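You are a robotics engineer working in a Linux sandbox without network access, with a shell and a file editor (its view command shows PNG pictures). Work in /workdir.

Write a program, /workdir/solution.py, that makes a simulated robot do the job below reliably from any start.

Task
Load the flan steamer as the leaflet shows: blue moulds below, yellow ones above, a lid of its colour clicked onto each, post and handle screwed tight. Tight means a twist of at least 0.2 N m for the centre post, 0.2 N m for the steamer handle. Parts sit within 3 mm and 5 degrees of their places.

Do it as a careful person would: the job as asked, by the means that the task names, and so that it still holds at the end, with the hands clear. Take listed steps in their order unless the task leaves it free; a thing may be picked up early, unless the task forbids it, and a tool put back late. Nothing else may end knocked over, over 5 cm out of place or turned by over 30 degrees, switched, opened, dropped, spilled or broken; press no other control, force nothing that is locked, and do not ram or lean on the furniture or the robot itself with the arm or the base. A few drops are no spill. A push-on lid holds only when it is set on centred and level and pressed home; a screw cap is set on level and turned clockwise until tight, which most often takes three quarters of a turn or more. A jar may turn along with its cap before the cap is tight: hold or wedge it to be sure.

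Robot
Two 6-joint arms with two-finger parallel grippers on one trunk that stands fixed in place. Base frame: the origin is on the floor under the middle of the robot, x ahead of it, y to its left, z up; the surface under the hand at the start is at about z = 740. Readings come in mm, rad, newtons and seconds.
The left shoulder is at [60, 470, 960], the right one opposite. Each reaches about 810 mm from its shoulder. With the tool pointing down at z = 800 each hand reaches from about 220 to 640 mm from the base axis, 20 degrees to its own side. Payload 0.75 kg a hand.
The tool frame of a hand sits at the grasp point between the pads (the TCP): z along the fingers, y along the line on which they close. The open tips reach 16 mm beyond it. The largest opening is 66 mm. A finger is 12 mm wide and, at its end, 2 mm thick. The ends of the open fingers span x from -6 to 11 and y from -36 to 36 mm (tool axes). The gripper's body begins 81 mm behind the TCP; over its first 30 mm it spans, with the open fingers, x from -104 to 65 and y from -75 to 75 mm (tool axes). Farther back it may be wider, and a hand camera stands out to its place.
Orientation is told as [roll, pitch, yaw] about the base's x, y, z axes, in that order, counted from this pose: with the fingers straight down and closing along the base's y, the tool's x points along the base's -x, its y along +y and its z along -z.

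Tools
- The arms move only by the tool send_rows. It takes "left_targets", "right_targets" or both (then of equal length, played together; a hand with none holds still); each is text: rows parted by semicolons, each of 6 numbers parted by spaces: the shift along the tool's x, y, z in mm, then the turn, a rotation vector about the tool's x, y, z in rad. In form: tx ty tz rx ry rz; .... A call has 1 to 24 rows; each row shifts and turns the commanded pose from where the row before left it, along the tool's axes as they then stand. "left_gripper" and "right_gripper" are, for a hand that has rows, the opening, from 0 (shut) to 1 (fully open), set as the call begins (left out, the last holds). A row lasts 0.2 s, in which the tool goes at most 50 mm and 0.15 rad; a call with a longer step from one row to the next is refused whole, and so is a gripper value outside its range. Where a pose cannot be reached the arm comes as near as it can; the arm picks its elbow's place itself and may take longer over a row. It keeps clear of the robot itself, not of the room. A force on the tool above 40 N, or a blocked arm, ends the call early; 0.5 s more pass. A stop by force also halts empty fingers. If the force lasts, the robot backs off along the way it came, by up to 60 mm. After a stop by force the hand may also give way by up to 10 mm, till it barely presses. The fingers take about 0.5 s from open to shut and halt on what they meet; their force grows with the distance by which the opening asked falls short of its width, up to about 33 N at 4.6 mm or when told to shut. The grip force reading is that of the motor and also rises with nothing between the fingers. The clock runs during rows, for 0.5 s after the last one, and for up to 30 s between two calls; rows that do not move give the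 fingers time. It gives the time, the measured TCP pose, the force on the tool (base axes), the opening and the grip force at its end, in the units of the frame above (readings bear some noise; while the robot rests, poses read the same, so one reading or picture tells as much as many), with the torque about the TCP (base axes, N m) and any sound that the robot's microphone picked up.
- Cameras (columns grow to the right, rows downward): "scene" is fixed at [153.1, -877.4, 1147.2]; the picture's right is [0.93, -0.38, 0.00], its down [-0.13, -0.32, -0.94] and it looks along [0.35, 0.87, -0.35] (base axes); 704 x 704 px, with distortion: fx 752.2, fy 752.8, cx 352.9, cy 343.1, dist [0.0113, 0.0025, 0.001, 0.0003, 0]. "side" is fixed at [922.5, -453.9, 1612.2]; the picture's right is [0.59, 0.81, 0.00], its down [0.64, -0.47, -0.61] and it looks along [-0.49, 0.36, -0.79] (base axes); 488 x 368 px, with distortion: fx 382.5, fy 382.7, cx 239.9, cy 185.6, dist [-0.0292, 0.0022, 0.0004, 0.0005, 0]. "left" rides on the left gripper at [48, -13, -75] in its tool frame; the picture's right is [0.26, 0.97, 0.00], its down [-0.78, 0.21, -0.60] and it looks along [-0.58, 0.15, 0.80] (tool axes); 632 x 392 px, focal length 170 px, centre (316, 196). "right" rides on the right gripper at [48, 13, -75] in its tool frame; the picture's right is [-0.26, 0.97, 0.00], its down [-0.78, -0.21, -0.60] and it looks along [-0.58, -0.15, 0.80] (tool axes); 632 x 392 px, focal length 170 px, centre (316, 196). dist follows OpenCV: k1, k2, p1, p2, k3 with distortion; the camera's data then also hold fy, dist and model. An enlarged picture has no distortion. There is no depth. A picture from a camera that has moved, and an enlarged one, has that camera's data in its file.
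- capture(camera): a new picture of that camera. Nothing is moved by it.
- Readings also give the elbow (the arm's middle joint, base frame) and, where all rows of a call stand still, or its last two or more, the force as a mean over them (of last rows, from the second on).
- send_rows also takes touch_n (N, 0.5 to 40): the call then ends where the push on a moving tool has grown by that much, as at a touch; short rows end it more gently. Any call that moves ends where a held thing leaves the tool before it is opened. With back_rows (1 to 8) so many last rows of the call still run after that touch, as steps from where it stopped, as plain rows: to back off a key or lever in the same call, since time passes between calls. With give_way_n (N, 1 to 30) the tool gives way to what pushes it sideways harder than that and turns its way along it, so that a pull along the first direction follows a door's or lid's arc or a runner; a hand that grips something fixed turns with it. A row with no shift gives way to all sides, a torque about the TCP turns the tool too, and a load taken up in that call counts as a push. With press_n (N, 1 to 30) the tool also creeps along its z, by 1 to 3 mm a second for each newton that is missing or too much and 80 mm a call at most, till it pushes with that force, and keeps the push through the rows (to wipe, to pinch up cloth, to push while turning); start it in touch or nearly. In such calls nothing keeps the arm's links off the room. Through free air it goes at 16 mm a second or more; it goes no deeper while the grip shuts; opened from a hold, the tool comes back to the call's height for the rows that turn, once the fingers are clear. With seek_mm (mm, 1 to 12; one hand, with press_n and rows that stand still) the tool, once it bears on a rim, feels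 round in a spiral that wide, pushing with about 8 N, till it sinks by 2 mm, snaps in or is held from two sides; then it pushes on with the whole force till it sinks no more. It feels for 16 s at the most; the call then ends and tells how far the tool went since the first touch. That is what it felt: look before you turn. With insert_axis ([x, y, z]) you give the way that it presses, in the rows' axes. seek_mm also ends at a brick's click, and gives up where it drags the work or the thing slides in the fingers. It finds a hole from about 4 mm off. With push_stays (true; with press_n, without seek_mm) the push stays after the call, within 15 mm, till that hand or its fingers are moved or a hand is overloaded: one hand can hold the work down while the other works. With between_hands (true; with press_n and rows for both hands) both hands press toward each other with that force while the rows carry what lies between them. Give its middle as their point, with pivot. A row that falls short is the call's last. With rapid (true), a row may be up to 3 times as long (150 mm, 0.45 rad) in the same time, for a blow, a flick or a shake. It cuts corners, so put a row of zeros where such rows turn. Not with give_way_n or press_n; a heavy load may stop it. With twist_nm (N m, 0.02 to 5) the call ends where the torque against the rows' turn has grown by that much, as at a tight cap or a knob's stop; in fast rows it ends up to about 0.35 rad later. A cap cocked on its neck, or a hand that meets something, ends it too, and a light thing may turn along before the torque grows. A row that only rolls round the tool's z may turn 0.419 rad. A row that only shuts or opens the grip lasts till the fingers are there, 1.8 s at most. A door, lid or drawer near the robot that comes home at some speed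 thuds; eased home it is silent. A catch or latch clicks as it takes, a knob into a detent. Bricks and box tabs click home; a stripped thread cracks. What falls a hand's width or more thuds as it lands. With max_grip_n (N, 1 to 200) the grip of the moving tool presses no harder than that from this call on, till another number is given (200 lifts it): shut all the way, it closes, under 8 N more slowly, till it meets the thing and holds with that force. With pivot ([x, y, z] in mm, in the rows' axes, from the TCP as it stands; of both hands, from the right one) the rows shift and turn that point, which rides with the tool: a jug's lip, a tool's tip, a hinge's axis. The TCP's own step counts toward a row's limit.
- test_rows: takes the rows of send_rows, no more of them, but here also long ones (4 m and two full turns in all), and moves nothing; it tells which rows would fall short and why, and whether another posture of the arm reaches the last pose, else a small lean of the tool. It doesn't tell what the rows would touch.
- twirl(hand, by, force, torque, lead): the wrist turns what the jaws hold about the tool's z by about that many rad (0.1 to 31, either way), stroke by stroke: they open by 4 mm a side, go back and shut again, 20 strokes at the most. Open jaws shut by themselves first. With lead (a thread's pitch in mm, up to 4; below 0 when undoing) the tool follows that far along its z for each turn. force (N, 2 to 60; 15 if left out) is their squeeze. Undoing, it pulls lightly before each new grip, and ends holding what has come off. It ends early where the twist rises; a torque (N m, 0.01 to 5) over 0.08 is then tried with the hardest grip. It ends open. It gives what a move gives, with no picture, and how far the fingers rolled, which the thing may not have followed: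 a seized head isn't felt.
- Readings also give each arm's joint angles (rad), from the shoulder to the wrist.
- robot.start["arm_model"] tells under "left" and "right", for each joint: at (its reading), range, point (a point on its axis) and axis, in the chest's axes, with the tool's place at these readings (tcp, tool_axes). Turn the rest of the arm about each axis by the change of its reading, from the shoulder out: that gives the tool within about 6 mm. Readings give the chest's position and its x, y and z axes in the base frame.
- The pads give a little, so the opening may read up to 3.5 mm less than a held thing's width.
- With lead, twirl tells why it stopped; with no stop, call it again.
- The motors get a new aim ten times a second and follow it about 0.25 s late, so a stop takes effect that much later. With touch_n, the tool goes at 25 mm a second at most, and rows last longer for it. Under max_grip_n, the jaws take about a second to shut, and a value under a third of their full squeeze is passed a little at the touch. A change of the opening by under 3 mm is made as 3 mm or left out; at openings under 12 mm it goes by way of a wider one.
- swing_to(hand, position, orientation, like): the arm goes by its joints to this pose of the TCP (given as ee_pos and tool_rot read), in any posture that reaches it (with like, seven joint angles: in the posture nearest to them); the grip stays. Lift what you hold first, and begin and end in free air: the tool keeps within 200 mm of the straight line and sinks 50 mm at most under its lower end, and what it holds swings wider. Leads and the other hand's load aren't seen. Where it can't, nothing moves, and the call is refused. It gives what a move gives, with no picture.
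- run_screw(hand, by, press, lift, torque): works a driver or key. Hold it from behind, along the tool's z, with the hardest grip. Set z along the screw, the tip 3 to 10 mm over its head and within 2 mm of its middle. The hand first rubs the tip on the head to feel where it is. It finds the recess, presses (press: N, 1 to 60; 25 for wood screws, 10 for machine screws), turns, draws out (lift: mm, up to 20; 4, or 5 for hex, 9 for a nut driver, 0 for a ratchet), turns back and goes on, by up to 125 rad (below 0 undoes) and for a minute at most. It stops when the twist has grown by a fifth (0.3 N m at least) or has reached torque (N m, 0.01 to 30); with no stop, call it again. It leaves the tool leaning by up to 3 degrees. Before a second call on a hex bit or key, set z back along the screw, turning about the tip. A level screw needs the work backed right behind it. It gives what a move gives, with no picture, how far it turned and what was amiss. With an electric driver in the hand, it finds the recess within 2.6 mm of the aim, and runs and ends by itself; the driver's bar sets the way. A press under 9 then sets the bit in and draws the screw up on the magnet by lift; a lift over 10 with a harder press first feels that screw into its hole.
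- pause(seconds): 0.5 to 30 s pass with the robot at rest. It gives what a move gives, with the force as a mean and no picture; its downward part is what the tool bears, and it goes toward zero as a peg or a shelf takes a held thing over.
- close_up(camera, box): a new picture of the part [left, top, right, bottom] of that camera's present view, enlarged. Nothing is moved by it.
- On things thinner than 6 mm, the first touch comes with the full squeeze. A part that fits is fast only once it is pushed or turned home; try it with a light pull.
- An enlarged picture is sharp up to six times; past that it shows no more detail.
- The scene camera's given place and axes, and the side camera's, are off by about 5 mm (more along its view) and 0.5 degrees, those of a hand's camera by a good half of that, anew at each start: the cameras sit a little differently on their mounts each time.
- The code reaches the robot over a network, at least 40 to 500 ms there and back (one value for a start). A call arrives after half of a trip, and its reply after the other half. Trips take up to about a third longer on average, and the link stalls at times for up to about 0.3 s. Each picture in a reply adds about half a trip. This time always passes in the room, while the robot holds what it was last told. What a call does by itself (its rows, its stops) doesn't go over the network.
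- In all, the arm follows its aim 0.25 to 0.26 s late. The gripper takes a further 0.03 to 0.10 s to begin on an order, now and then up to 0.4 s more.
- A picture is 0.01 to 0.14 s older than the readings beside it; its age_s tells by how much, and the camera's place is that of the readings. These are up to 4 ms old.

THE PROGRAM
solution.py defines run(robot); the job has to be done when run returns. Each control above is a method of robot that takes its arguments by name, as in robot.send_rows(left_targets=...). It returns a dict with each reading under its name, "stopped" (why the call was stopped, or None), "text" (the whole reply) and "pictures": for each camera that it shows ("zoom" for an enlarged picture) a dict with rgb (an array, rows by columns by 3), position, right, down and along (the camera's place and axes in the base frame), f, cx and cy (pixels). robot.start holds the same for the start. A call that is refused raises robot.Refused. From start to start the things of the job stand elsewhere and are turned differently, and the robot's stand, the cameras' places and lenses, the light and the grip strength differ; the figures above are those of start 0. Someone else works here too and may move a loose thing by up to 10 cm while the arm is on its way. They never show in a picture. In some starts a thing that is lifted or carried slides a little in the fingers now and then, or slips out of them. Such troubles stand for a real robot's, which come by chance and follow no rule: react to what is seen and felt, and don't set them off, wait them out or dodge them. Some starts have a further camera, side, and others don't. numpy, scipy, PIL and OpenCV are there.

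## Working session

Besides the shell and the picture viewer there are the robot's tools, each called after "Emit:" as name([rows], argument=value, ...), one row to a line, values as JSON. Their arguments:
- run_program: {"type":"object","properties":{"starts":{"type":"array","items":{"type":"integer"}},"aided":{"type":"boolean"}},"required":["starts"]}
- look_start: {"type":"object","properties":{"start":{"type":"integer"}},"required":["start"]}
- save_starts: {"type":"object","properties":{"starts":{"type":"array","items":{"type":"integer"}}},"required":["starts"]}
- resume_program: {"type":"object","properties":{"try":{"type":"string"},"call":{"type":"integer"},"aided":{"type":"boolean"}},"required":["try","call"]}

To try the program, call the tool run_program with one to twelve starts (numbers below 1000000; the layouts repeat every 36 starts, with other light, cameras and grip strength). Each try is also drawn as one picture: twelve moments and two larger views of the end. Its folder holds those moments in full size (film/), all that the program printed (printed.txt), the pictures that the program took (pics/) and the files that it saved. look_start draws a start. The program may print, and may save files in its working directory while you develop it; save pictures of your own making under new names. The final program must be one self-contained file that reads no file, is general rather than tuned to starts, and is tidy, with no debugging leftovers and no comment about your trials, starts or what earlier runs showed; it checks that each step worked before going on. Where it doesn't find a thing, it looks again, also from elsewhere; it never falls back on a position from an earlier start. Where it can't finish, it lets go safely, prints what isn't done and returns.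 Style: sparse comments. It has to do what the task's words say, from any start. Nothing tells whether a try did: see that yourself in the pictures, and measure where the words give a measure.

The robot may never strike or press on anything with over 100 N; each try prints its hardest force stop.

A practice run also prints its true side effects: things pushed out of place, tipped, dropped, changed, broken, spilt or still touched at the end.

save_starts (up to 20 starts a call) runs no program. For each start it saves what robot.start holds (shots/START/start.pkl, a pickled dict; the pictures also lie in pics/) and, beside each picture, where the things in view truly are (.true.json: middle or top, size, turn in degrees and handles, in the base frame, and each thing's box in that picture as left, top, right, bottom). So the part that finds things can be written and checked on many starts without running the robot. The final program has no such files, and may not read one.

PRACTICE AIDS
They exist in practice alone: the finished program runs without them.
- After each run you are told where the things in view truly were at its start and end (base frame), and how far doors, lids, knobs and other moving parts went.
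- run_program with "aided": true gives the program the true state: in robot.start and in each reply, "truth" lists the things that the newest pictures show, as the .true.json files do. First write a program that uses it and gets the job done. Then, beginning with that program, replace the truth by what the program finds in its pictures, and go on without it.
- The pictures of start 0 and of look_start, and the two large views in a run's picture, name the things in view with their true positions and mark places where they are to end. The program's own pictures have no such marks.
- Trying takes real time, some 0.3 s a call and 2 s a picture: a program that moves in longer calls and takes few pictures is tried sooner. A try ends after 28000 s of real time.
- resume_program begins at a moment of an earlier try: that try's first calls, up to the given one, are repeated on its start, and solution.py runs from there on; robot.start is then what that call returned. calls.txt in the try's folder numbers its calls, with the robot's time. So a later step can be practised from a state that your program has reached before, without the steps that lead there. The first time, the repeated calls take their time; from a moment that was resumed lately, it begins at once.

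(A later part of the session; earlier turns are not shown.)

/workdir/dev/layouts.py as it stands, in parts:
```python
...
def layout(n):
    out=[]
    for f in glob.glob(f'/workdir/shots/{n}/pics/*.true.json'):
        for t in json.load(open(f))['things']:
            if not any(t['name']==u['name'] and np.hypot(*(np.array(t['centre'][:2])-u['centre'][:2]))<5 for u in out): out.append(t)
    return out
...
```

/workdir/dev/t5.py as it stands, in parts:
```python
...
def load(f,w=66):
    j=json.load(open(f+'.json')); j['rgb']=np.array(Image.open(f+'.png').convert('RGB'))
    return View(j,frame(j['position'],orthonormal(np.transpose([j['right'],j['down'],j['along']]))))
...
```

```bash
cd /workdir/dev; cat full.py hooks.py build.py dry.py; ls ../runs/019_start0; sed -n 160,215p ../runs/019_start0/calls.txt | cut -c1-260
```

```text
def compare(job, reply):
    T = reply.get('truth', [])
    for t in job.things:
        c = apply(t.pose, [0, 0, t.shape.height / 2]); u = min(T, key=lambda u: apart(u['centre'], c)) if T else None
        log('THING', t.kind.name, t.at, 'yaw %.1f' % (yaw_of(t.pose) / DEG), *((u['name'], c - u['centre']) if u and apart(u['centre'], c) < 45 else ()))
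_mark = mark
def mark(job, name):
    if name == "finding the parts": compare(job, job.robot.start)
    log("TRUTH", *["%s(%.1f %.1f %.1f y%.1f t%.1f)" % (t["name"].split()[-1], t["centre"][0], t["centre"][1], t["foot_top_z"][0], t["yaw"], t["tilt"]) for t in job.robot.seen if apart(t["centre"], job.pan.at) < 100])
    _mark(job, name)
    if "STOP" in globals() and STOP(job): raise SystemExit
def run(robot):
    job = restore(robot) if "STATE" in globals() else Job(Counted(robot))
    try:
        undone = job.work()
    except SystemExit:
        return print("stopped")
    job.withdraw()
    r = snap(job.robot, "end", job.pan.at + [0, 0, 100], 260)
    print(f"Not done: {undone}" if undone else "The steamer is loaded.", "t", job.left.reply["time"], "calls", job.robot.calls)


import pickle, time
from PIL import Image
np.set_printoptions(linewidth=220, suppress=True, precision=1)
LOG = open("log.txt", "w")
COUNT = [0]


def log(*a, level=1):
    print(*[round(float(v), 2) if isinstance(v, (float, np.floating)) else v for v in a], file=LOG, flush=True)


def show(name, *fits):
    COUNT[0] += 1
    im = None
    for f in fits:
        im = overlay(f, None, im)
    cv2.putText(im, "%d %s " % (COUNT[0], name) + " ".join("%.2f/%d" % (f.share, f.count) for f in fits), (4, im.shape[0] - 6), 0, 0.5, (255, 255, 0))
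    Image.fromarray(im).save("v%03d.jpg" % COUNT[0], quality=88)
    log("  v%03d" % COUNT[0], name, *["| %s lean %.1f yaw %.1f sh %.2f n %d" % (f.pose[:3, 3], lean_of(f.pose) / DEG, yaw_of(f.pose) / DEG, f.share, f.count) for f in fits])


def snap(robot, name, centre, size=160, camera="scene"):
    p = robot.start["pictures"][camera]
    d = np.array(centre) - p["position"]
    z = d @ p["along"]
    u, v, h = p["cx"] + p["f"] * (d @ p["right"]) / z, p["cy"] + p["f"] * (d @ p["down"]) / z, p["f"] * size / z / 2
    r = robot.close_up(camera=camera, box=[int(u - h), int(v - h), int(u - h) + int(2 * h), int(v - h) + int(2 * h)])
    COUNT[0] += 1
    im = r["pictures"]["zoom"]["rgb"].copy()
    cv2.putText(im, "%d %s" % (COUNT[0], name), (4, 16), 0, 0.6, (255, 255, 0))
    Image.fromarray(im).save("s%03d.jpg" % COUNT[0], quality=88)
    return r


RECORDS = []


def record(arm, r):
    extra = [l for l in r["text"].split("\n") if not l.startswith(("left_", "right_", "time", "chest", "left joints", "right joints", "truth"))]
    if extra and hasattr(arm, "aim"):
        log("  TEXT", r["time"], extra, [k for k in r if not k.startswith(("left", "right", "time", "chest")) and k not in ("text", "stopped", "pictures", "truth")])
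    if hasattr(arm, "aim"):
        RECORDS.append((arm.name, r["time"], arm.q, arm.aim.copy(), arm.jacobian(arm.q, arm.fk(arm.q)[:3, 3]), r[arm.name + "_wrist_force"], r[arm.name + "_ft_torque"]))
        pickle.dump(RECORDS, open("records.pkl", "wb"))


class Counted:
    def __init__(self, robot, calls=0):
        self.inner, self.start, self.Refused, self.calls, self.spent = robot, robot.start, robot.Refused, calls, {}
        self.seen = []

    def __getattr__(self, name):
        def call(**kw):
            t = time.time()
            r = getattr(self.inner, name)(**kw)
            self.calls += 1
            if r.get("truth") and r.get("pictures"): self.seen = r["truth"]
            s = self.spent.setdefault(name, [0, 0]); s[0] += 1; s[1] += round(time.time() - t, 2)
            return r
        return call


def plain(x, seen):
    """Object graph -> picklable data that names its classes."""
    if isinstance(x, Kind):
        return ("kind", x.name)
    if isinstance(x, Shape):
        return ("shape", [k.name for k in ALL_KINDS() if k.shape is x][0])
    if isinstance(x, Counted):
        return ("robot",)
    if type(x).__name__ in ("Job", "Bench", "Arm", "Thing", "Seat"):
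        if id(x) not in seen:
            seen[id(x)] = None
            seen[id(x)] = (type(x).__name__, {k: plain(v, seen) for k, v in vars(x).items() if k != "reply"})
        return ("obj", id(x))
    if isinstance(x, (list, tuple)):
        return ("seq", [plain(v, seen) for v in x])
    if isinstance(x, dict):
        return ("dict", [(plain(k, seen), plain(v, seen)) for k, v in x.items()])
    return ("val", x)


def ALL_KINDS():
    return [v for v in globals().values() if isinstance(v, Kind)] + [*MOULD_KINDS.values(), *LID_KINDS.values()]


def mark(job, name):
    seen = {}
    root = plain(job, seen)
    start = dict(job.robot.start); start["pictures"] = {k: dict(v, rgb=v["rgb"].shape) for k, v in start["pictures"].items()}
    pickle.dump((root, seen, start, job.robot.calls, COUNT[0]), open("state%d.pkl" % job.robot.calls, "wb"))
    log("MARK", name, "call", job.robot.calls, "t", job.left.reply["time"] if job.left.reply["time"] > job.right.reply["time"] else job.right.reply["time"], {k: (v[0], round(v[1])) for k, v in job.robot.spent.items()})


def restore(robot):
    import base64, zlib
    root, seen, start, calls, COUNT[0] = pickle.loads(zlib.decompress(base64.b64decode(STATE)))
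    start["pictures"] = {k: dict(v, rgb=np.zeros(v["rgb"], np.uint8)) for k, v in start["pictures"].items()}
    robot = Counted(robot, calls); robot.start = start
    made = {i: object.__new__(globals()[c]) for i, (c, _) in seen.items()}
    def build(x):
        t = x[0]
        if t in ("kind", "shape"):
            k = [k for k in ALL_KINDS() if k.name == x[1]][0]
            return k if t == "kind" else k.shape
        return robot if t == "robot" else made[x[1]] if t == "obj" else [build(v) for v in x[1]] if t == "seq" else {build(k): build(v) for k, v in x[1]} if t == "dict" else x[1]
    for i, (c, d) in seen.items():
        vars(made[i]).update({k: build(v) for k, v in d.items()})
    job = build(root)
    r = robot.pause(seconds=0.5)
    for a in job.arms:
        a.take(r)
    return job
import sys,re
final='final' in sys.argv; extra=[a for a in sys.argv[1:] if a.endswith('.py')]
rd=lambda f:open('/workdir/dev/'+f).read()
s=rd('p1_vision.py')+rd('p2_arm.py')+rd('p3_task.py')+rd('p4_job.py')
if final: s=''.join(l for l in s.splitlines(True) if not l.rstrip().endswith('#D'))
else: s+='\n\n'+rd('dbg.py')+rd('hooks.py')+''.join('\n\n'+rd(e) for e in extra)
for a in sys.argv[1:]:
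    if a.endswith('.pkl'):
        import base64,zlib; s+='\nSTATE = %r\n'%base64.b64encode(zlib.compress(open(a,'rb').read()))
compile(s,'solution.py','exec'); open('/workdir/solution.py','w').write(s); print(len(s.splitlines()),'lines')
import sys,pickle,time
for f in ('p1_vision.py','p2_arm.py','p3_task.py','p4_job.py'): exec(open(f).read())
from layouts import layout
log=record=show=mark=lambda *a,**k:None
class R: pass
def make(n):
    r=R(); r.start=pickle.load(open(f'../shots/{n}/start.pkl','rb')); job=Job(r); cnt={'flan mould':0,'flan lid':0}
    for t in layout(n):
        c=t['centre']; k={'steamer pan':PAN_KIND,'flan rack':RACK_KIND,'centre post':POST_KIND}.get(t['name'])
        if k is None:
            cnt[t['name']]+=1; k=(MOULD_KINDS if 'mould' in t['name'] else LID_KINDS)[['blue','yellow'][cnt[t['name']]%2]]
        z=STAND_TOP if k is POST_KIND else TABLE
        job.things.append(Thing(k,upright((c[0],c[1],z),(t['yaw']+90)*DEG*(k is RACK_KIND)),z))
        if k is POST_KIND:
            h=np.array([c[0],c[1],z])+polar(81,t['yaw']*DEG); job.things+=[Thing(HANDLE_KIND,upright(h),z),Thing(STAND_KIND,upright([*h[:2],TABLE],t['yaw']*DEG+np.pi))]
    job.headings={a:0 for a in job.arms}
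    return job
def dry(n):
    job=make(n); out=[]; st={}
    def pick(arm,thing,grasp,learn=True):
        thing.held,arm.load=inv(grasp),thing; st['a']=arm; st['hand']=thing.level()@grasp
        out.append('%s:%s%d/%d'%(thing.kind.name.split()[-1][:1].upper(),arm.name[0],round(np.arcsin(-grasp[2,0])/DEG),wrap(azimuth_of(st['hand'])-arm.bearing(thing.at))/DEG))
    def insert(arm,seat):
        t=arm.load; turn=job.posture(arm,t,seat.pose(),inv(t.held),seat.base)[1]; t.pose=seat.pose(turn); out[-1]+='>%d'%(wrap(azimuth_of(t.pose@inv(t.held))-arm.bearing(t.at))/DEG); arm.load=None; st['pose']=t.pose
    def aside(arm,seats):
        t=arm.load; t.pose=next(iter(seats)).pose(); t.floor=TABLE; arm.load=None; out[-1]+='>T(%d,%d)'%tuple(t.at[:2])
    def check(arm,t,seat): t.pose=st['pose']; job.adopt(t,seat)
    def align(r): a,t,h=job.stroke(r,0.5); r.pose=upright(r.at); r.settled=True; out.append('[%s%d,%.1f]'%(a.name[0],t/DEG+.5,h))
    def tighten(s):
        s.pose=upright(apply(s.base.pose,HUB*UP)); a,t,h=job.stroke(s,0); s.settled=True; out.append('[%s%d,%.1f]'%(a.name[0],t/DEG+.5,h))
    no=lambda *a,**k:None
    job.pick,job.insert,job.set_aside,job.check,job.align,job.tighten=pick,insert,aside,check,align,tighten
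    job.tune=job.look_at_stud=job.press=job.let_go=no
    t0=time.time()
    try:
        while job.to_do() and len(out)<40:
            w,step,sub=job.to_do(); step(sub)
    except Trouble as e: out.append('FAIL '+str(e))
    print(n,'%.0fs'%(time.time()-t0),*out,flush=True)
if __name__=='__main__':
    for n in sys.argv[1:]: dry(int(n))
calls.txt
film
film.png
log.txt
pics
printed.txt
records.pkl
solution.py
state107.pkl
state133.pkl
state145.pkl
state169.pkl
state183.pkl
state195.pkl
state203.pkl
state227.pkl
v001.jpg
v002.jpg
v003.jpg
v004.jpg
v005.jpg
v006.jpg
v007.jpg
v008.jpg
v009.jpg
v010.jpg
v011.jpg
v012.jpg
v013.jpg
v014.jpg
v015.jpg
v016.jpg
v017.jpg
v018.jpg
v019.jpg
v020.jpg
v021.jpg
v022.jpg
v023.jpg
v024.jpg
v025.jpg
v026.jpg
v027.jpg
v028.jpg
v029.jpg
v030.jpg
v031.jpg
v032.jpg
v033.jpg
v034.jpg
v035.jpg
v036.jpg
v037.jpg
v038.jpg
v039.jpg
v040.jpg
v041.jpg
v042.jpg
v043.jpg
v044.jpg
v045.jpg
v046.jpg
v047.jpg
v048.jpg
v049.jpg
v050.jpg
v051.jpg
v052.jpg
v053.jpg
v054.jpg
v055.jpg
v056.jpg
v057.jpg
v058.jpg
v059.jpg
v060.jpg
v061.jpg
v062.jpg
v063.jpg
v064.jpg
v065.jpg
v066.jpg
v067.jpg
v068.jpg
v069.jpg
v070.jpg
v071.jpg
v072.jpg
v073.jpg
v074.jpg
v075.jpg
v076.jpg
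v077.jpg
v078.jpg
v079.jpg
v080.jpg
v081.jpg
v082.jpg
v083.jpg
v084.jpg
v085.jpg
v086.jpg
v087.jpg
v088.jpg
v089.jpg
v090.jpg
v091.jpg
v092.jpg
v093.jpg
v094.jpg
v095.jpg
v096.jpg
v097.jpg
v098.jpg
v099.jpg
v100.jpg
v101.jpg
v102.jpg
v103.jpg
v104.jpg
v105.jpg
v106.jpg
v107.jpg
v108.jpg
v109.jpg
v110.jpg
v111.jpg
v112.jpg
v113.jpg
v114.jpg
v115.jpg
v116.jpg
v117.jpg
v118.jpg
v119.jpg
v120.jpg
v121.jpg
v122.jpg
v123.jpg
v124.jpg
v125.jpg
v126.jpg
v127.jpg
160 138.2 s close_up
161 139.4 s send_rows
162 139.5 s close_up
163 140.7 s send_rows
164 140.8 s close_up
165 142.1 s send_rows
166 142.2 s close_up
167 143.4 s send_rows
168 144.8 s send_rows
169 144.9 s close_up
170 149.6 s send_rows
171 153.0 s send_rows
172 153.1 s close_up
173 154.4 s send_rows
174 154.5 s close_up
175 155.8 s send_rows
176 157.6 s send_rows
177 159.9 s send_rows
178 160.8 s swing_to
179 162.2 s send_rows
180 163.6 s send_rows
181 163.7 s capture
182 163.9 s close_up
183 173.6 s close_up
184 178.1 s send_rows
185 178.2 s close_up
186 179.5 s send_rows
187 179.6 s close_up
188 180.9 s send_rows
189 181.0 s close_up
190 182.1 s send_rows
191 182.2 s close_up
192 183.5 s send_rows
193 185.3 s send_rows
194 186.1 s swing_to
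195 187.5 s send_rows
196 189.0 s send_rows
197 189.1 s close_up
198 190.1 s swing_to
199 191.1 s send_rows
200 192.4 s send_rows
201 193.9 s send_rows
202 194.0 s capture
203 194.1 s close_up
204 209.4 s send_rows
205 209.5 s close_up
206 210.8 s send_rows
207 210.9 s close_up
208 212.0 s send_rows
209 212.1 s close_up
210 213.2 s send_rows
211 213.3 s close_up
212 214.8 s send_rows
213 216.0 s send_rows
214 217.2 s send_rows
215 217.3 s close_up
```

```bash
cd /workdir/dev; grep -n "MARK" ../runs/019_start0/log.txt | cut -c1-100; awk '/MARK.*call 169/,/MARK.*call 203/' ../runs/019_start0/log.txt | cut -c1-330
```

```text
116:MARK finding the parts call 107 t 75.0 {'swing_to': (2, 2), 'send_rows': (19, 47), 'capture': (1
156:MARK setting a rack in its place call 133 t 101.2 {'swing_to': (2, 2), 'send_rows': (34, 84), 'c
171:MARK turning the rack call 145 t 118.7 {'swing_to': (2, 2), 'send_rows': (42, 108), 'capture': (
219:MARK setting a blue mould in its place call 169 t 144.8 {'swing_to': (2, 2), 'send_rows': (56, 1
235:MARK setting a blue mould in its place call 183 t 163.6 {'swing_to': (3, 4), 'send_rows': (64, 1
250:MARK setting a blue mould in its place call 195 t 187.5 {'swing_to': (4, 5), 'send_rows': (71, 1
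259:MARK setting a blue mould in its place call 203 t 193.9 {'swing_to': (5, 6), 'send_rows': (75, 1
291:MARK setting a blue mould in its place call 227 t 232.2 {'swing_to': (7, 10), 'send_rows': (89, 
MARK setting a blue mould in its place call 169 t 144.8 {'swing_to': (2, 2), 'send_rows': (56, 145), 'capture': (18, 26), 'close_up': (93, 107)}
MOUNT blue mould [315.4 179.5 738.7] left tilt 15.0 [54.  0.  3.]
  move r 19 [ 1.   0.6 -0.4] dq [ 2. -0.  2.  2. -6. -5.] by [-1238. -1192.  1110.     3.   364.     5.] F [0.7, 1.0, -2.6]
  move l 14 [ 1.8  0.5 -0.1] dq [ -6.   3.  -4.   4.   3. -11.] by [1181.  491.  121.    7. -874.   50.] F [-3.7, 3.6, 1.4]
  v106 sight blue mould | [312.5 170.6 740.2] lean 0.2 yaw 2.8 sh 0.91 n 219
  move l 3 [-0.6  1.4 -1.7] dq [-1.  3.  4.  0. -3. -3.] by [  32.   86.   10.  -23. -101.   53.] F [1.5, -0.1, 1.6]
  v107 sight blue mould | [312.9 170.3 740.5] lean 0.2 yaw 2.9 sh 0.97 n 335
  move l 3 [-1.1  0.6  0.6] dq [ 0. -4.  4.  9.  2. -3.] by [  0.  70.   2.   0. -76.   0.] F [1.9, -1.1, 2.5]
gripped blue mould 54.9 33.1
  TEXT 159.9 ['stopped in row 3 (left hand): the held thing left the tool; the commanded pose is now the measured one'] ['stopped in row 3 (left hand)']
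TROUBLE the blue mould slipped out of the fingers
  move l 4 [ -1.2 -25.8  -0.7] dq [ 40.  53. -78.   9.  26. -10.] by [   2. -111.  -34.    0.  145.    0.] F [-0.4, 0.3, -4.1]
  move l 4 [  0.8 -22.4   0.4] dq [ 48.  50. -55. -12.  -1.  57.] by [-122. -376.  134.   36.  291. -120.] F [3.1, -4.9, -0.5]
  v108 found blue lid 0.12 | [745.1 -32.7 759.1] lean 39.0 yaw -6.3 sh 0.47 n 74
  v109 found blue mould 0.88 | [304.5 160.2 740.7] lean 0.3 yaw -0.0 sh 0.91 n 174
TRUTH pan(440.0 80.0 740.0 y-90.0 t0.0) mould(414.0 34.0 761.0 y-88.0 t0.0) rack(440.0 81.0 758.0 y31.0 t0.0)
MARK setting a blue mould in its place call 183 t 163.6 {'swing_to': (3, 4), 'send_rows': (64, 167), 'capture': (19, 27), 'close_up': (97, 119)}
MOUNT blue mould [304.4 160.3 740.6] left tilt 15.0 [54.  0.  3.]
  move l 5 [ -1.4 -21.4   0.5] dq [ 41.  40. -65. -14.  29.  57.] by [  15.  278.   63.    0. -388.  -24.] F [1.2, -0.9, 2.4]
  v110 sight blue mould | [304.4 161.8 740.9] lean 0.2 yaw -0.0 sh 0.93 n 237
  move l 3 [ -0.5 -21.8   0.9] dq [ 43.  36. -68. -26.  34.  66.] by [ -44.   33.   93.   14. -132.  -54.] F [-0.9, -1.3, 2.4]
  v111 sight blue mould | [303.4 162.1 740.4] lean 0.2 yaw 0.2 sh 0.95 n 308
  move l 3 [  0.4 -19.2   0.2] dq [ 37.  34. -58. -25.  23.  66.] by [-41. -37.  70.  23. -35. -62.] F [3.1, -3.7, -2.1]
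  v112 sight blue mould | [303.7 162.3 740.6] lean 0.1 yaw 0.3 sh 0.95 n 311
  move l 2 [  0.5 -17.9  -0.1] dq [ 35.  32. -55. -29.  22.  70.] by [-38. -34.  58.  28. -22. -70.] F [3.7, -3.7, -1.7]
  v113 sight blue mould | [303.4 162.1 740.5] lean 0.1 yaw 0.4 sh 0.96 n 312
  move l 3 [  3.  -14.9   0.9] dq [ 21.  24. -48. -15.  19.  58.] by [ -34.   39.   64.   29. -103.  -69.] F [0.7, -1.1, 2.3]
gripped blue mould 0.0 25.3
TROUBLE the fingers missed the blue mould
  move l 4 [ 13.2 -15.4   4.6] dq [  0.  33. -71.  -8.  21.  38.] by [   0. -116.  -22.   15.  138.  -17.] F [-0.4, 0.9, -3.8]
TRUTH pan(440.0 80.0 740.0 y-90.0 t0.0) mould(414.0 34.0 761.0 y-88.0 t0.0) rack(440.0 81.0 758.0 y31.0 t0.0)
MARK setting a blue mould in its place call 195 t 187.5 {'swing_to': (4, 5), 'send_rows': (71, 180), 'capture': (19, 27), 'close_up': (101, 123)}
MOUNT blue mould [303.4 162.1 740.4] left tilt 15.0 [54.  0.  3.]
  move l 3 [  2.5 -15.6   1.6] dq [ 21.  23. -39.  -1.  -2.  37.] by [ -47. -108.  158.   53.  -18. -149.] F [4.0, -4.1, -2.0]
  v114 sight blue mould | [328.6 144.5 740.1] lean 0.0 yaw 0.4 sh 0.06 n 209
TROUBLE the blue mould is not where it was
  move l 4 [  1.8 -20.3   6.7] dq [ 25.  24. -54.   4.   5.   2.] by [  1. -96. -51.   0. 147.   0.] F [-0.2, 0.6, -3.5]
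  move l 4 [ -0.5 -16.1  -0.2] dq [ 31.  29. -29.   3. -15.  42.] by [-103. -291.  167.   21.  235. -122.] F [3.5, -4.1, 0.7]
  v115 found blue mould 0.90 | [251.3 204.  761.3] lean 81.4 yaw -1.7 sh 0.93 n 180
TRUTH pan(440.0 80.0 740.0 y-90.0 t0.0) mould(414.0 34.0 761.0 y-88.0 t0.0) rack(440.0 81.0 758.0 y31.0 t0.0)
MARK setting a blue mould in its place call 203 t 193.9 {'swing_to': (5, 6), 'send_rows': (75, 186), 'capture': (20, 29), 'close_up': (103, 125)}
```

```bash
cd /workdir/dev; python -c "
import pickle,numpy as np
np.set_printoptions(linewidth=200,suppress=True,precision=0)
R=pickle.load(open('../runs/019_start0/records.pkl','rb'))
for r in R:
    if r[1]>140 and r[1]<215: print(r[0][0],r[1],r[2]*1e3,(r[3]-r[2])*1e3,r[5])
"
```

```text
r 140.7 [953. 895. 995.  44. 946.  59.] [  1. -44.  -5.  -2.  -3.   1.] [7.0, 9.9, -3.2]
r 142.1 [ 951.  908. 1000.   42.  915.   59.] [  3. -13.   3.  -0. -14.   1.] [-0.7, -1.7, 3.3]
r 143.4 [ 953.  908. 1018.   40.  894.   61.] [  1. -13. -15.   2.   7.  -1.] [1.4, 1.7, 1.9]
r 144.8 [953. 845. 986.  40. 984.  65.] [  1. -38. -21.   2.   7.  -5.] [1.9, 2.9, -2.6]
r 149.6 [-283. -347. 2098.   45. 1342.   65.] [ -8. -17. -19.  -1.   6.  -3.] [0.7, 1.0, -2.6]
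l 153.0 [ 803.  168. 2190.   72.  525.  -26.] [ 10.  -5. -19.  -3.  -0.  10.] [-3.7, 3.6, 1.4]
l 154.4 [ 834.  257. 2204.   49.  421.   24.] [ 8. -6. -5. -2.  5.  9.] [1.5, -0.1, 1.6]
l 155.8 [ 834.  323. 2210.   58.  347.   21.] [  8.  -1.  -6. -11.   1.  12.] [1.9, -1.1, 2.5]
l 157.6 [ 838.  323. 2211.   38.  346.   37.] [ 4. -1. -7.  9.  2. -4.] [0.4, 0.3, 6.3]
l 159.9 [ 843.  255. 2199.   54.  429.   19.] [  3. -23. -19.  -7.   2.  14.] [-0.6, -0.8, 0.4]
l 160.8 [ 885.  288. 2138.   26.  457.   87.] [-38. -44.  49.  27. -25. -63.] [-3.4, 5.3, 0.3]
l 162.2 [ 927.  230. 2026.   35.  628.   77.] [-33. -73.  56.  18. -22. -53.] [-0.4, 0.3, -4.1]
l 163.6 [ 853.  -96. 2105.   59.  918.   14.] [-49. -71.  54.  11.   1. -54.] [3.1, -4.9, -0.5]
l 178.1 [ 909.  222. 2103.   45.  559.   47.] [-36. -45.  68.  25. -28. -59.] [1.2, -0.9, 2.4]
l 179.5 [ 908.  291. 2128.   33.  461.   59.] [-48. -46.  75.  30. -37. -72.] [-0.9, -1.3, 2.4]
l 180.9 [ 904.  288. 2140.   31.  449.   63.] [-46. -63.  70.  33. -30. -75.] [3.1, -3.7, -2.1]
l 182.1 [ 901.  286. 2143.   30.  449.   63.] [-49. -66.  70.  41. -33. -83.] [3.7, -3.7, -1.7]
l 183.5 [ 888.  349. 2159.   44.  365.   52.] [-40. -39.  68.  31. -34. -76.] [0.7, -1.1, 2.3]
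l 185.3 [ 892.  351. 2161.   21.  363.   68.] [-44. -41.  66.  54. -32. -92.] [1.2, -1.0, 2.4]
l 186.1 [ 913.  367. 2112.    2.  386.  119.] [-34. -46.  55.  31. -36. -62.] [-1.4, 4.0, 1.8]
l 187.5 [ 913.  284. 2019.    9.  545.  140.] [-34. -74.  59.  28. -26. -60.] [-0.4, 0.9, -3.8]
l 189.0 [ 887.  199. 2138.   61.  525.   28.] [-43. -67.  64.  24. -19. -64.] [4.0, -4.1, -2.0]
l 190.1 [ 906.  213. 2101.   49.  532.   66.] [-35. -49.  49.  26. -22. -54.] [-2.1, 3.8, 0.4]
l 191.1 [ 906.  215. 2100.   47.  532.   68.] [-35. -51.  50.  28. -22. -56.] [-3.2, 4.4, 0.8]
l 192.4 [ 932.  143. 1995.   51.  684.   70.] [-30. -73.  48.  24. -15. -58.] [-0.2, 0.6, -3.5]
l 193.9 [ 860. -119. 2133.   75.  904.  -10.] [-58. -78.  59.  21.   3. -72.] [3.5, -4.1, 0.7]
l 209.4 [ 539.  504. 1791.  567. 1415.  534.] [-54. -35.  58. -20.  -5. -45.] [2.2, -0.6, 2.2]
l 210.8 [ 536.  565. 1812.  560. 1346.  504.] [-52. -32.  46. -25.   1. -49.] [-1.2, 0.6, 3.4]
l 212.0 [ 532.  555. 1812.  557. 1354.  503.] [-54. -58.  52. -25.   3. -48.] [4.0, -4.0, -2.9]
l 213.2 [ 522.  557. 1826.  560. 1354.  480.] [-52. -29.  46. -24.   3. -46.] [1.0, -1.8, 2.2]
l 214.8 [ 515.  668. 1787.  560. 1262.  433.] [-51. -28.  33. -24.  -5. -46.] [-4.6, 2.2, 2.6]
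```

```bash
cd /workdir/dev; grep -n "shift\|heading\|mount\| pan " ../runs/019_start0/log.txt | cut -c1-200; sed -n 100,118p ../runs/019_start0/log.txt | cut -c1-200;  awk '/MARK.*call 203/,0' ../runs/019_start0/log.txt | cut -c1-250 | head -70
```

```text
1:mount left [ 5.3 -2.2 -5.4  0.2  0.2 -0.1] 0.96
2:mount right [-0.3  0.2 -3.6  0.   0.2 -0.1] 0.97
5:  v001 pan | [441.6 100.  751.6] lean 4.7 yaw 0.0 sh 0.83 n 370
6:  v002 pan | [448.1  67.3 740.6] lean 0.2 yaw 0.0 sh 0.84 n 369
7:heading -4.0
26:  v017 pan | [427.6  71.7 741.6] lean 3.5 yaw -0.0 sh 0.80 n 354
27:  v018 pan | [446.8  89.1 740.9] lean 0.2 yaw 0.0 sh 0.81 n 355
28:heading 0.0
29:shift [  0.3 -22.4  -0.2]
97:THING pan [447.8  66.8 740.3] yaw -4.0 steamer pan [  7.8 -13.2   0.8]
119:  v073 family pan 1 | [439.9  72.1 742.8] lean 0.4 yaw -4.0 sh 0.90 n 307
121:  v074 family pan 1 | [440.   72.2 740.5] lean 0.3 yaw -3.6 sh 0.93 n 270
136:  v080 family pan 3 | [440.   72.4 740. ] lean 0.0 yaw -3.3 sh 0.00 n 0
THING blue mould [315.4 179.5 738.7] yaw 2.8 flan mould [ 9.4 -4.5 -0.8]
THING handle [615.7  -2.9 753.4] yaw -8.8
THING post [629.8  75.5 752.6] yaw -4.1 centre post [  3.8 -18.5  -0.9]
THING stand [615.7  -2.9 740. ] yaw 82.0
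THING blue lid [ 580.3 -376.6  737.6] yaw -0.2 flan lid [-6.9 -8.7 -2. ]
THING rack [515.5 309.2 742.3] yaw 0.0 flan rack [  5.6 -14.8   2.3]
THING yellow lid [470.3 483.1 739.9] yaw 0.0 flan lid [  8.3 -13.9   0.3]
THING blue lid [585.3 468.3 739.9] yaw 0.0 flan lid [  7.3 -14.7   0.4]
THING yellow lid [342.6 584.  739.2] yaw 0.0 flan lid [  0.5 -14.1  -0.3]
THING blue mould [357.2 405.2 739. ] yaw -0.0 flan mould [ -1.8 -15.7  -0.5]
THING yellow mould [302.6 310.8 739.6] yaw 0.0 flan mould [  1.5 -15.1   0.1]
THING yellow lid [ 462.7 -357.7  741.4] yaw -0.0 flan lid [  2.6 -14.7   1.8]
THING yellow mould [ 292.5 -245.6  740.8] yaw -0.0 flan mould [-7.6 -5.8  1.3]
THING blue lid [ 309.9 -367.1  738.9] yaw -0.0 flan lid [-6.3 -4.3 -0.6]
THING blue mould [ 314.4 -150.8  742.5] yaw -1.8 flan mould [ 2.4 -5.9  3. ]
TRUTH pan(440.0 80.0 740.0 y-90.0 t0.0)
MARK finding the parts call 107 t 75.0 {'swing_to': (2, 2), 'send_rows': (19, 47), 'capture': (16, 22), 'close_up': (70, 77)}
MOUNT rack [ 507.6 -186.8  741.6] right tilt 25.0 [ 0.  0. 18.]
  move r 15 [-0.8 -0.2 -0.7] dq [ 2. -4.  9. -3. -6. -2.] by [  568.  1382. -1518.     8.   -95.    13.] F [-6.3, -8.9, 0.2]
MARK setting a blue mould in its place call 203 t 193.9 {'swing_to': (5, 6), 'send_rows': (75, 186), 'capture': (20, 29), 'close_up': (103, 125)}
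RELAY blue mould [251.3 204.  761.3] left [348.  215.9 740. ]
  move l 16 [  1.4 -18.2   1.1] dq [ 23.   9. -23.  42. -15.  10.] by [-344.  614. -319.  450.  526.  534.] F [2.2, -0.6, 2.2]
  v116 sight blue mould | [251.  202.6 761.8] lean 81.3 yaw -1.6 sh 0.72 n 308
  move l 3 [ -0.4 -11.5  -0.4] dq [ 17.   3.  -7.  27. -17.  10.] by [-20.  58.  28. -34. -52. -40.] F [-1.2, 0.6, 3.4]
  v117 sight blue mould | [250.5 203.  762. ] lean 81.4 yaw -1.3 sh 0.62 n 437
  move l 2 [  1.3 -10.7   3.4] dq [ 14.  -5. -11.  23.  -8.  -1.] by [-18.  -5.  11. -26.  16.   0.] F [4.0, -4.0, -2.9]
  v118 sight blue mould | [250.5 202.9 761.6] lean 81.4 yaw -2.3 sh 0.62 n 436
  move l 2 [-1.2 -6.1  1.9] dq [ 8. -1. -3. 18.  0.  4.] by [-18.   3.  17. -15.   0. -27.] F [1.0, -1.8, 2.2]
  v119 sight blue mould | [250.8 202.6 761.7] lean 81.4 yaw -2.2 sh 0.64 n 436
  move l 4 [11.3 -7.7  2.6] dq [  4.  -2. -32.   0.  -5.   3.] by [-11. 113.  -7.   0. -87. -50.] F [-4.6, 2.2, 2.6]
gripped blue mould 54.3 32.9
  move l 3 [ 2.2 -1.6  1.1] dq [  4.  -9.   1.  -5. -12.  29.] by [ -4. -61.   8.   0.  49.  27.] F [4.9, -2.9, -6.0]
  v120 held blue mould | [254.4 190.2 788.1] lean 81.0 yaw -1.1 sh 0.79 n 337
   slid [ 1.2  1.2  0.4 -0.6  0.3  0.7] w 54.3
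TROUBLE the left hand has no way to [347. 217. 814.]
  move l 4 [10.2 -7.9  4.9] dq [  2.  -0. -33.   6.  -4.  23.] by [   0. -101.   -9.  -12.   96.   54.] F [-0.5, 0.7, -5.2]
  v121 held blue mould | [266.9 172.6 840. ] lean 79.6 yaw -0.7 sh 0.80 n 305
   slid [ 0. -0.  0. -0.  0.  0.] w 54.3
TROUBLE the left hand has no way to [299. 193. 814.]
  move l 4 [ 9.2 -5.6  4.6] dq [  2.   3. -34.  -3.  -2.  28.] by [ -4. -82. -34.   0. 103.  59.] F [0.4, 0.2, -4.5]
  v122 held blue mould | [277.7 158.1 889. ] lean 75.1 yaw 0.9 sh 0.78 n 308
   slid [-1.9 -0.2  2.1  0.2 -3.5 -0.2] w 54.3
  move l 19 [-1.5 -0.1 -2.9] dq [ 31.   4.  -4.  74. -39. -36.] by [  137.  -253.   896.  1701. -1169. -3229.] F [0.9, -0.8, 1.2]
  v123 held blue mould | [298.1 192.2 755.7] lean 0.9 yaw -73.8 sh 0.74 n 315
   slid [-0.1 -0.4 -0.6  0.2 -0.3 -0.2] w 54.3
  move l 2 [-1.9  2.1 -2.5] dq [ 25.  -1.   1.  75. -36. -34.] by [-25.  44.   1.  35.  59. -78.] F [0.8, -0.3, 2.4]
   touch 7 4.52 [0.8, -0.3, 2.4]
  move l 2 [ 8.6 -4.7  3.1] dq [ 18.  -2. -27.  40. -37. -29.] by [-25.  27.  -1. -26.  54. -18.] F [-3.0, 1.9, 2.6]
   touch 1 4.1 [-3.0, 1.9, 2.6]
  move l 4 [15.3  1.9  2.9] dq [  0.   6. -26.  70. -52. -46.] by [   0. -177.  -13. -585. -108.  605.] F [0.5, 1.0, -3.1]
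TRUTH pan(440.0 80.0 740.0 y-90.0 t0.0) mould(414.0 34.0 761.0 y-88.0 t0.0) rack(440.0 81.0 758.0 y31.0 t0.0)
MARK setting a blue mould in its place call 227 t 232.2 {'swing_to': (7, 10), 'send_rows': (89, 234), 'capture': (20, 29), 'close_up': (111, 136)}
MOUNT blue mould [308.6 187.5 744.1] left tilt 15.0 [54.  0.  3.]
  TEXT 233.2 ["left hand out of reach, approached as far as the arm can: row 1 (row 1: the arm can't take that pose from this posture; short by 7.0 mm and 0.052 rad)"] []
  move l 5 [15.8 -9.9 10. ] dq [  -67.   -62.   196.  1237.  -411. -1469.] by [  119.    65.  -243. -1940.   342.  2249.] F [-3.1, 4.0, 1.4]
  v124 sight blue mould | [309.5 188.6 740.5] lean 0.2 yaw -74.7 sh 0.98 n 143
  TEXT 234.2 ["left hand out of reach, approached as far as the arm can: row 1 (row 1: the arm can't take that pose from this posture; short by 5.0 mm and 0.122 rad)"] []
  move l 5 [ 17.2 -13.6  41.3] dq [  -60.  -141.   172.  1395.  -309. -1645.] by [   60.   143.  -174. -1234.   306.  1462.] F [-1.5, 1.6, 0.7]
  v125 sight blue mould | [310.5 189.3 740.2] lean 0.2 yaw -74.8 sh 0.99 n 202
  move l 7 [ 14.1 -13.7  38.9] dq [  -56.  -138.   179.  1497.  -311. -1740.] by [   61.   142.  -172. -1403.   308.  1652.] F [-3.1, 3.7, 1.8]
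  v126 sight blue mould | [310.2 188.5 740.4] lean 0.2 yaw -74.6 sh 0.99 n 224
  TEXT 238.7 ["left hand out of reach, approached as far as the arm can: row 4 (row 4: the arm can't take that pose from this posture; short by 3.0 mm and 0.035 rad)"] []
  move l 5 [ 13.6 -15.3  41.7] dq [  -55.  -145.   192.  1844.  -297. -2106.] by [   55.   138.  -178. -1490.   309.  1733.] F [-2.6, 2.6, 0.7]
  v127 sight blue mould | [309.6 188.8 739.9] lean 0.2 yaw -74.6 sh 0.99 n 198
TROUBLE the left hand can't reach [310. 188. 784.]
TROUBLE the left hand can't reach [319. 168. 895.]
TROUBLE the left hand can't reach [317. 158. 895.]
TROUBLE the left hand can't reach [316. 149. 894.]
TROUBLE the left hand can't reach [316. 140. 894.]
TROUBLE the left hand can't reach [315. 132. 892.]
TROUBLE the left hand can't reach [315. 124. 891.]
TROUBLE the left hand can't reach [315. 116. 890.]
TROUBLE the left hand can't reach [316. 108. 889.]
TROUBLE the left hand can't reach [317.  99. 890.]
TROUBLE the left hand can't reach [321.  91. 891.]
TROUBLE the left hand can't reach [325.  83. 892.]
TROUBLE the left hand can't reach [329.  74. 894.]
TROUBLE the left hand can't reach [333.  66. 895.]
TROUBLE the left hand can't reach [338.  58. 897.]
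TROUBLE the left hand can't reach [345.  50. 900.]
TROUBLE the left hand can't reach [351.  42. 902.]
TROUBLE the left hand can't reach [358.  35. 905.]
TROUBLE the left hand can't reach [365.  27. 908.]
TROUBLE the left hand can't reach [373.  20. 911.]
```

```bash
cd /workdir/dev; cat layouts.py ed.py; python -c "
from layouts import layout
import numpy as np, collections
D=collections.defaultdict(list)
for n in range(20):
    for t in layout(n): D[t['name']].append(t['centre'][:2])
for k,v in D.items(): v=np.array(v); print(k,len(v),v.min(0),v.max(0))
print([ (t['centre'][:2],t['yaw']) for n in range(20) for t in layout(n) if t['name']=='centre post'])
import pickle
s=pickle.load(open('../shots/0/start.pkl','rb')); print(np.array(s['arm_model']['left']['range']).round(2).tolist())
"; sed -n 1,96p ../runs/019_start0/log.txt | grep -v "^  move" | cut -c1-120
```

```text
import json,glob,numpy as np
def layout(n):
    out=[]
    for f in glob.glob(f'/workdir/shots/{n}/pics/*.true.json'):
        for t in json.load(open(f))['things']:
            if not any(t['name']==u['name'] and np.hypot(*(np.array(t['centre'][:2])-u['centre'][:2]))<5 for u in out): out.append(t)
    return out
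if __name__=='__main__':
    for n in range(20):
        L=layout(n); g=lambda k:[t for t in L if t['name']==k]
        pan=g('steamer pan')[0]['centre']; p=g('centre post')[0]; y=np.radians(p['yaw']); h=np.array(p['centre'][:2])+81*np.array([np.cos(y),np.sin(y)])
        f=lambda c:'(%d,%d|%d %d)'%(c[0],c[1],np.hypot(c[0]-60,c[1]-470),np.hypot(c[0]-60,c[1]+470))
        print(n,len(L),'pan',f(pan),'post',f(p['centre']),p['yaw'],'handle',f(h),'racks',*[f(t['centre']) for t in g('flan rack')], set(t['name'] for t in L)-{'steamer pan','flan rack','flan lid','flan mould','centre post'} or '')
class Ed:
    def __init__(self,f): self.f=f; self.s=open(f).read()
    def sub(self,a,b):
        assert self.s.count(a)==1,(self.s.count(a),a)
        self.s=self.s.replace(a,b); return self
    def cut(self,a,b,new):
        assert self.s.count(a)==1,(self.s.count(a),a)
        i=self.s.index(a); j=self.s.index(b,i+1); self.s=self.s[:i]+new+self.s[j:]; return self
    def save(self): open(self.f,'w').write(self.s)
steamer pan 20 [440.  30.] [490. 180.]
flan rack 40 [ 467. -230.] [647. 440.]
flan mould 120 [ 287. -423.] [706. 627.]
flan lid 120 [ 299. -459.] [770. 689.]
centre post 20 [583.  78.] [666. 244.]
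[([626.0, 94.0], -98.0), ([606.0, 244.0], -60.0), ([594.0, 104.0], -81.0), ([634.0, 149.0], -90.0), ([605.0, 208.0], -96.0), ([597.0, 97.0], -93.0), ([583.0, 97.0], -92.0), ([591.0, 135.0], -93.0), ([585.0, 106.0], -88.0), ([666.0, 100.0], -95.0), ([600.0, 219.0], -76.0), ([602.0, 78.0], -92.0), ([614.0, 114.0], -86.0), ([642.0, 139.0], -98.0), ([606.0, 166.0], -88.0), ([607.0, 91.0], -103.0), ([595.0, 98.0], -76.0), ([584.0, 135.0], -90.0), ([591.0, 139.0], -94.0), ([591.0, 167.0], -75.0)]
[[-3.05, 3.05], [-1.82, 1.22], [0.0, 0.0], [0.03, 3.11], [-3.05, 3.05], [-1.83, 2.2], [-3.05, 3.05]]
mount left [ 5.3 -2.2 -5.4  0.2  0.2 -0.1] 0.96
mount right [-0.3  0.2 -3.6  0.   0.2 -0.1] 0.97
  v001 pan | [441.6 100.  751.6] lean 4.7 yaw 0.0 sh 0.83 n 370
  v002 pan | [448.1  67.3 740.6] lean 0.2 yaw 0.0 sh 0.84 n 369
heading -4.0
  v003 found rack 0.97 | [ 507.8 -191.   742.9] lean 0.5 yaw -39.2 sh 0.97 n 309
  v004 found rack 0.07 | [792.1 104.2 741.2] lean 0.2 yaw -10.4 sh 0.15 n 355
  v005 found rack 0.12 | [ 767.5 -242.   737.8] lean 0.2 yaw -2.8 sh 0.13 n 249
  v006 found yellow mould 0.91 | [303.8 -58.2 738.3] lean 0.1 yaw 0.2 sh 0.94 n 169
  v007 found yellow lid 0.91 | [ 446.7 -356.8  738.9] lean 0.7 yaw -3.3 sh 0.93 n 76
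  v008 found yellow lid -0.01 | [807.8   0.1 743.1] lean 1.3 yaw 1.1 sh 0.29 n 106
  v009 found yellow mould 0.62 | [317.2 322.6 737.1] lean 0.4 yaw 0.2 sh 0.79 n 57
  v010 found blue lid 0.82 | [ 573.9 -383.7  737.9] lean 0.4 yaw -1.8 sh 0.99 n 68
  v011 found blue mould 0.86 | [315.5 179.4 738.5] lean 0.2 yaw 2.8 sh 0.91 n 187
  v012 found blue mould -0.05 | [756.3 -17.7 738.5] lean 1.3 yaw -0.1 sh 0.25 n 232
  v013 found handle 0.66 | [615.7  -2.9 753.4] lean 0.3 yaw -8.8 sh 0.66 n 117
  v014 post by stand 0.44 | [629.8  75.5 752.6] lean 0.0 yaw -4.1 sh 0.82 n 111
  v015 found rack 0.09 | [ 526.6 -165.9  741. ] lean 0.3 yaw -38.2 sh 0.09 n 103
  v016 found blue lid 0.72 | [ 581.4 -376.   737.3] lean 1.3 yaw -0.1 sh 0.88 n 77
  v017 pan | [427.6  71.7 741.6] lean 3.5 yaw -0.0 sh 0.80 n 354
  v018 pan | [446.8  89.1 740.9] lean 0.2 yaw 0.0 sh 0.81 n 355
heading 0.0
shift [  0.3 -22.4  -0.2]
  v019 found rack 0.98 | [514.7 309.1 742.7] lean 0.8 yaw 0.0 sh 0.98 n 314
  v020 found yellow lid 0.90 | [470.8 482.7 739.7] lean 0.1 yaw -0.0 sh 0.93 n 83
  v021 found yellow mould 0.55 | [ 300.7 -253.2  739.2] lean 0.2 yaw -0.0 sh 0.67 n 144
  v022 found yellow lid 0.01 | [818.  -70.6 739.9] lean 1.0 yaw 0.1 sh 0.28 n 90
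  v023 found blue lid 0.95 | [585.4 468.1 739.8] lean 0.1 yaw -0.0 sh 0.99 n 91
  v024 found blue mould 0.42 | [ 313.5 -157.9  739. ] lean 0.1 yaw -2.2 sh 0.78 n 152
  v025 found blue mould 0.01 | [764.5 -36.5 736.4] lean 0.7 yaw 2.3 sh 0.34 n 211
  v026 found yellow lid 0.95 | [342.7 584.3 739. ] lean 0.5 yaw 0.0 sh 0.99 n 96
  v027 found yellow lid -0.17 | [764.6  58.5 739.7] lean 1.7 yaw 0.4 sh 0.16 n 61
  v028 found blue mould 0.83 | [356.8 405.1 738.6] lean 0.2 yaw 0.0 sh 0.90 n 147
  v029 found blue mould -0.16 | [475.6 680.1 739.2] lean 0.4 yaw 0.0 sh 0.02 n 266
  v030 found blue mould -0.04 | [385.9 614.4 742.3] lean 0.5 yaw -0.1 sh 0.07 n 218
  v031 found blue mould -0.09 | [440.  615.7 739.3] lean 0.4 yaw 0.0 sh 0.05 n 247
  v032 found blue mould -0.09 | [719.  622.1 741.1] lean 0.2 yaw -0.0 sh 0.05 n 242
  v033 found blue mould -0.12 | [784.7 622.4 738.7] lean 0.2 yaw 0.0 sh 0.06 n 260
  v034 found blue mould -0.06 | [680.1 622.6 740.7] lean 0.0 yaw 0.0 sh 0.05 n 218
  v035 found yellow lid -0.16 | [847.8 -99.2 741.6] lean 2.6 yaw -0.1 sh 0.23 n 77
  v036 found yellow mould 0.76 | [302.5 310.8 739.5] lean 0.2 yaw 0.0 sh 0.93 n 188
  v037 found yellow lid -0.19 | [803.   51.3 737.9] lean 1.1 yaw 7.3 sh 0.20 n 89
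  v038 found blue lid -0.02 | [ 306.8 -139.   737.1] lean 0.9 yaw 0.3 sh 0.36 n 25
  v039 found yellow mould -0.17 | [823.  -77.3 739.6] lean 0.2 yaw -0.0 sh 0.25 n 180
  v040 found blue mould -0.20 | [771.8 164.7 741.4] lean 1.4 yaw 0.1 sh 0.09 n 217
  v041 found blue mould -0.15 | [687.6 126.4 739.8] lean 1.5 yaw 0.2 sh 0.18 n 232
  v042 found blue mould -0.03 | [614.6 127.4 736.7] lean 0.7 yaw 5.0 sh 0.12 n 172
  v043 found blue mould -0.05 | [671.2  24.8 740.1] lean 0.3 yaw 0.1 sh 0.08 n 96
  v044 found blue mould -0.19 | [718.   20.  741.1] lean 3.0 yaw 0.2 sh 0.20 n 67
  v045 found yellow mould -0.01 | [ 765.1 -203.8  742.1] lean 0.7 yaw -0.2 sh 0.28 n 208
  v046 found yellow lid 0.55 | [ 463.2 -358.6  742.8] lean 0.4 yaw -0.0 sh 1.00 n 43
  v047 found yellow mould -0.09 | [835.1 -58.1 738.5] lean 1.9 yaw 0.0 sh 0.28 n 209
  v048 found yellow lid 0.04 | [ 795.6 -217.1  740.5] lean 2.6 yaw 0.9 sh 0.33 n 87
  v049 found blue mould 0.07 | [784.  -40.5 736.7] lean 3.0 yaw 0.4 sh 0.42 n 213
  v050 found yellow mould -0.05 | [834.1 -58.3 738.9] lean 1.5 yaw -0.0 sh 0.30 n 209
  v051 found blue mould -0.21 | [ 708.8 -160.3  740.2] lean 1.4 yaw -0.2 sh 0.17 n 220
  v052 found blue mould -0.15 | [694.7  -6.9 740.6] lean 1.7 yaw -0.1 sh 0.16 n 186
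  v053 found yellow lid -0.11 | [818.  -73.4 735.9] lean 0.8 yaw 8.6 sh 0.20 n 120
  v054 found yellow lid -0.22 | [792.   90.6 739.9] lean 0.3 yaw -0.7 sh 0.12 n 145
  v055 found blue mould 0.01 | [761.1 -30.5 738.8] lean 1.8 yaw -0.2 sh 0.32 n 271
  v056 found blue mould -0.13 | [719.4  -4.7 741.3] lean 0.8 yaw -0.0 sh 0.19 n 284
  v057 found blue mould 0.03 | [762.3 -32.1 737. ] lean 2.4 yaw -0.1 sh 0.34 n 273
  v058 found blue mould -0.21 | [ 491.7 -407.8  740.3] lean 0.5 yaw 0.0 sh 0.12 n 125
  v059 found yellow lid -0.06 | [840.9  10.5 743.5] lean 1.8 yaw 0.7 sh 0.26 n 98
  v060 found yellow mould 0.98 | [ 292.6 -245.6  740.9] lean 0.6 yaw -0.0 sh 1.00 n 81
  v061 found blue mould -0.05 | [780.2  -3.1 737.9] lean 2.6 yaw -2.2 sh 0.28 n 222
  v062 found blue lid 0.51 | [598.8 465.8 739.8] lean 0.2 yaw -0.0 sh 1.00 n 45
  v063 found blue lid 0.42 | [ 573.8 -385.3  740.3] lean 0.4 yaw 0.0 sh 1.00 n 39
  v064 found blue mould -0.21 | [690.1 -47.2 740.3] lean 0.1 yaw 0.2 sh 0.14 n 247
  v065 found blue mould -0.30 | [612.5 500.4 739.6] lean 0.1 yaw -0.0 sh 0.05 n 155
  v066 found blue mould -0.14 | [576.8  11.3 742.9] lean 1.6 yaw 0.7 sh 0.08 n 273
  v067 found blue mould -0.09 | [759.7  -1.2 739.2] lean 4.1 yaw 0.2 sh 0.22 n 279
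  v068 found blue mould -0.18 | [714.3 -39.4 737.2] lean 1.9 yaw 2.5 sh 0.13 n 289
  v069 found blue mould -0.09 | [ 712.1 -169.3  735.5] lean 3.9 yaw 1.6 sh 0.22 n 255
  v070 found blue mould -0.11 | [761.   -0.7 737.4] lean 2.5 yaw -0.2 sh 0.20 n 278
  v071 found blue lid 0.89 | [ 310.2 -366.9  738.6] lean 1.2 yaw 0.0 sh 0.90 n 112
  v072 found blue mould 0.81 | [ 314.2 -150.   743.2] lean 0.3 yaw -1.7 sh 0.92 n 198
```

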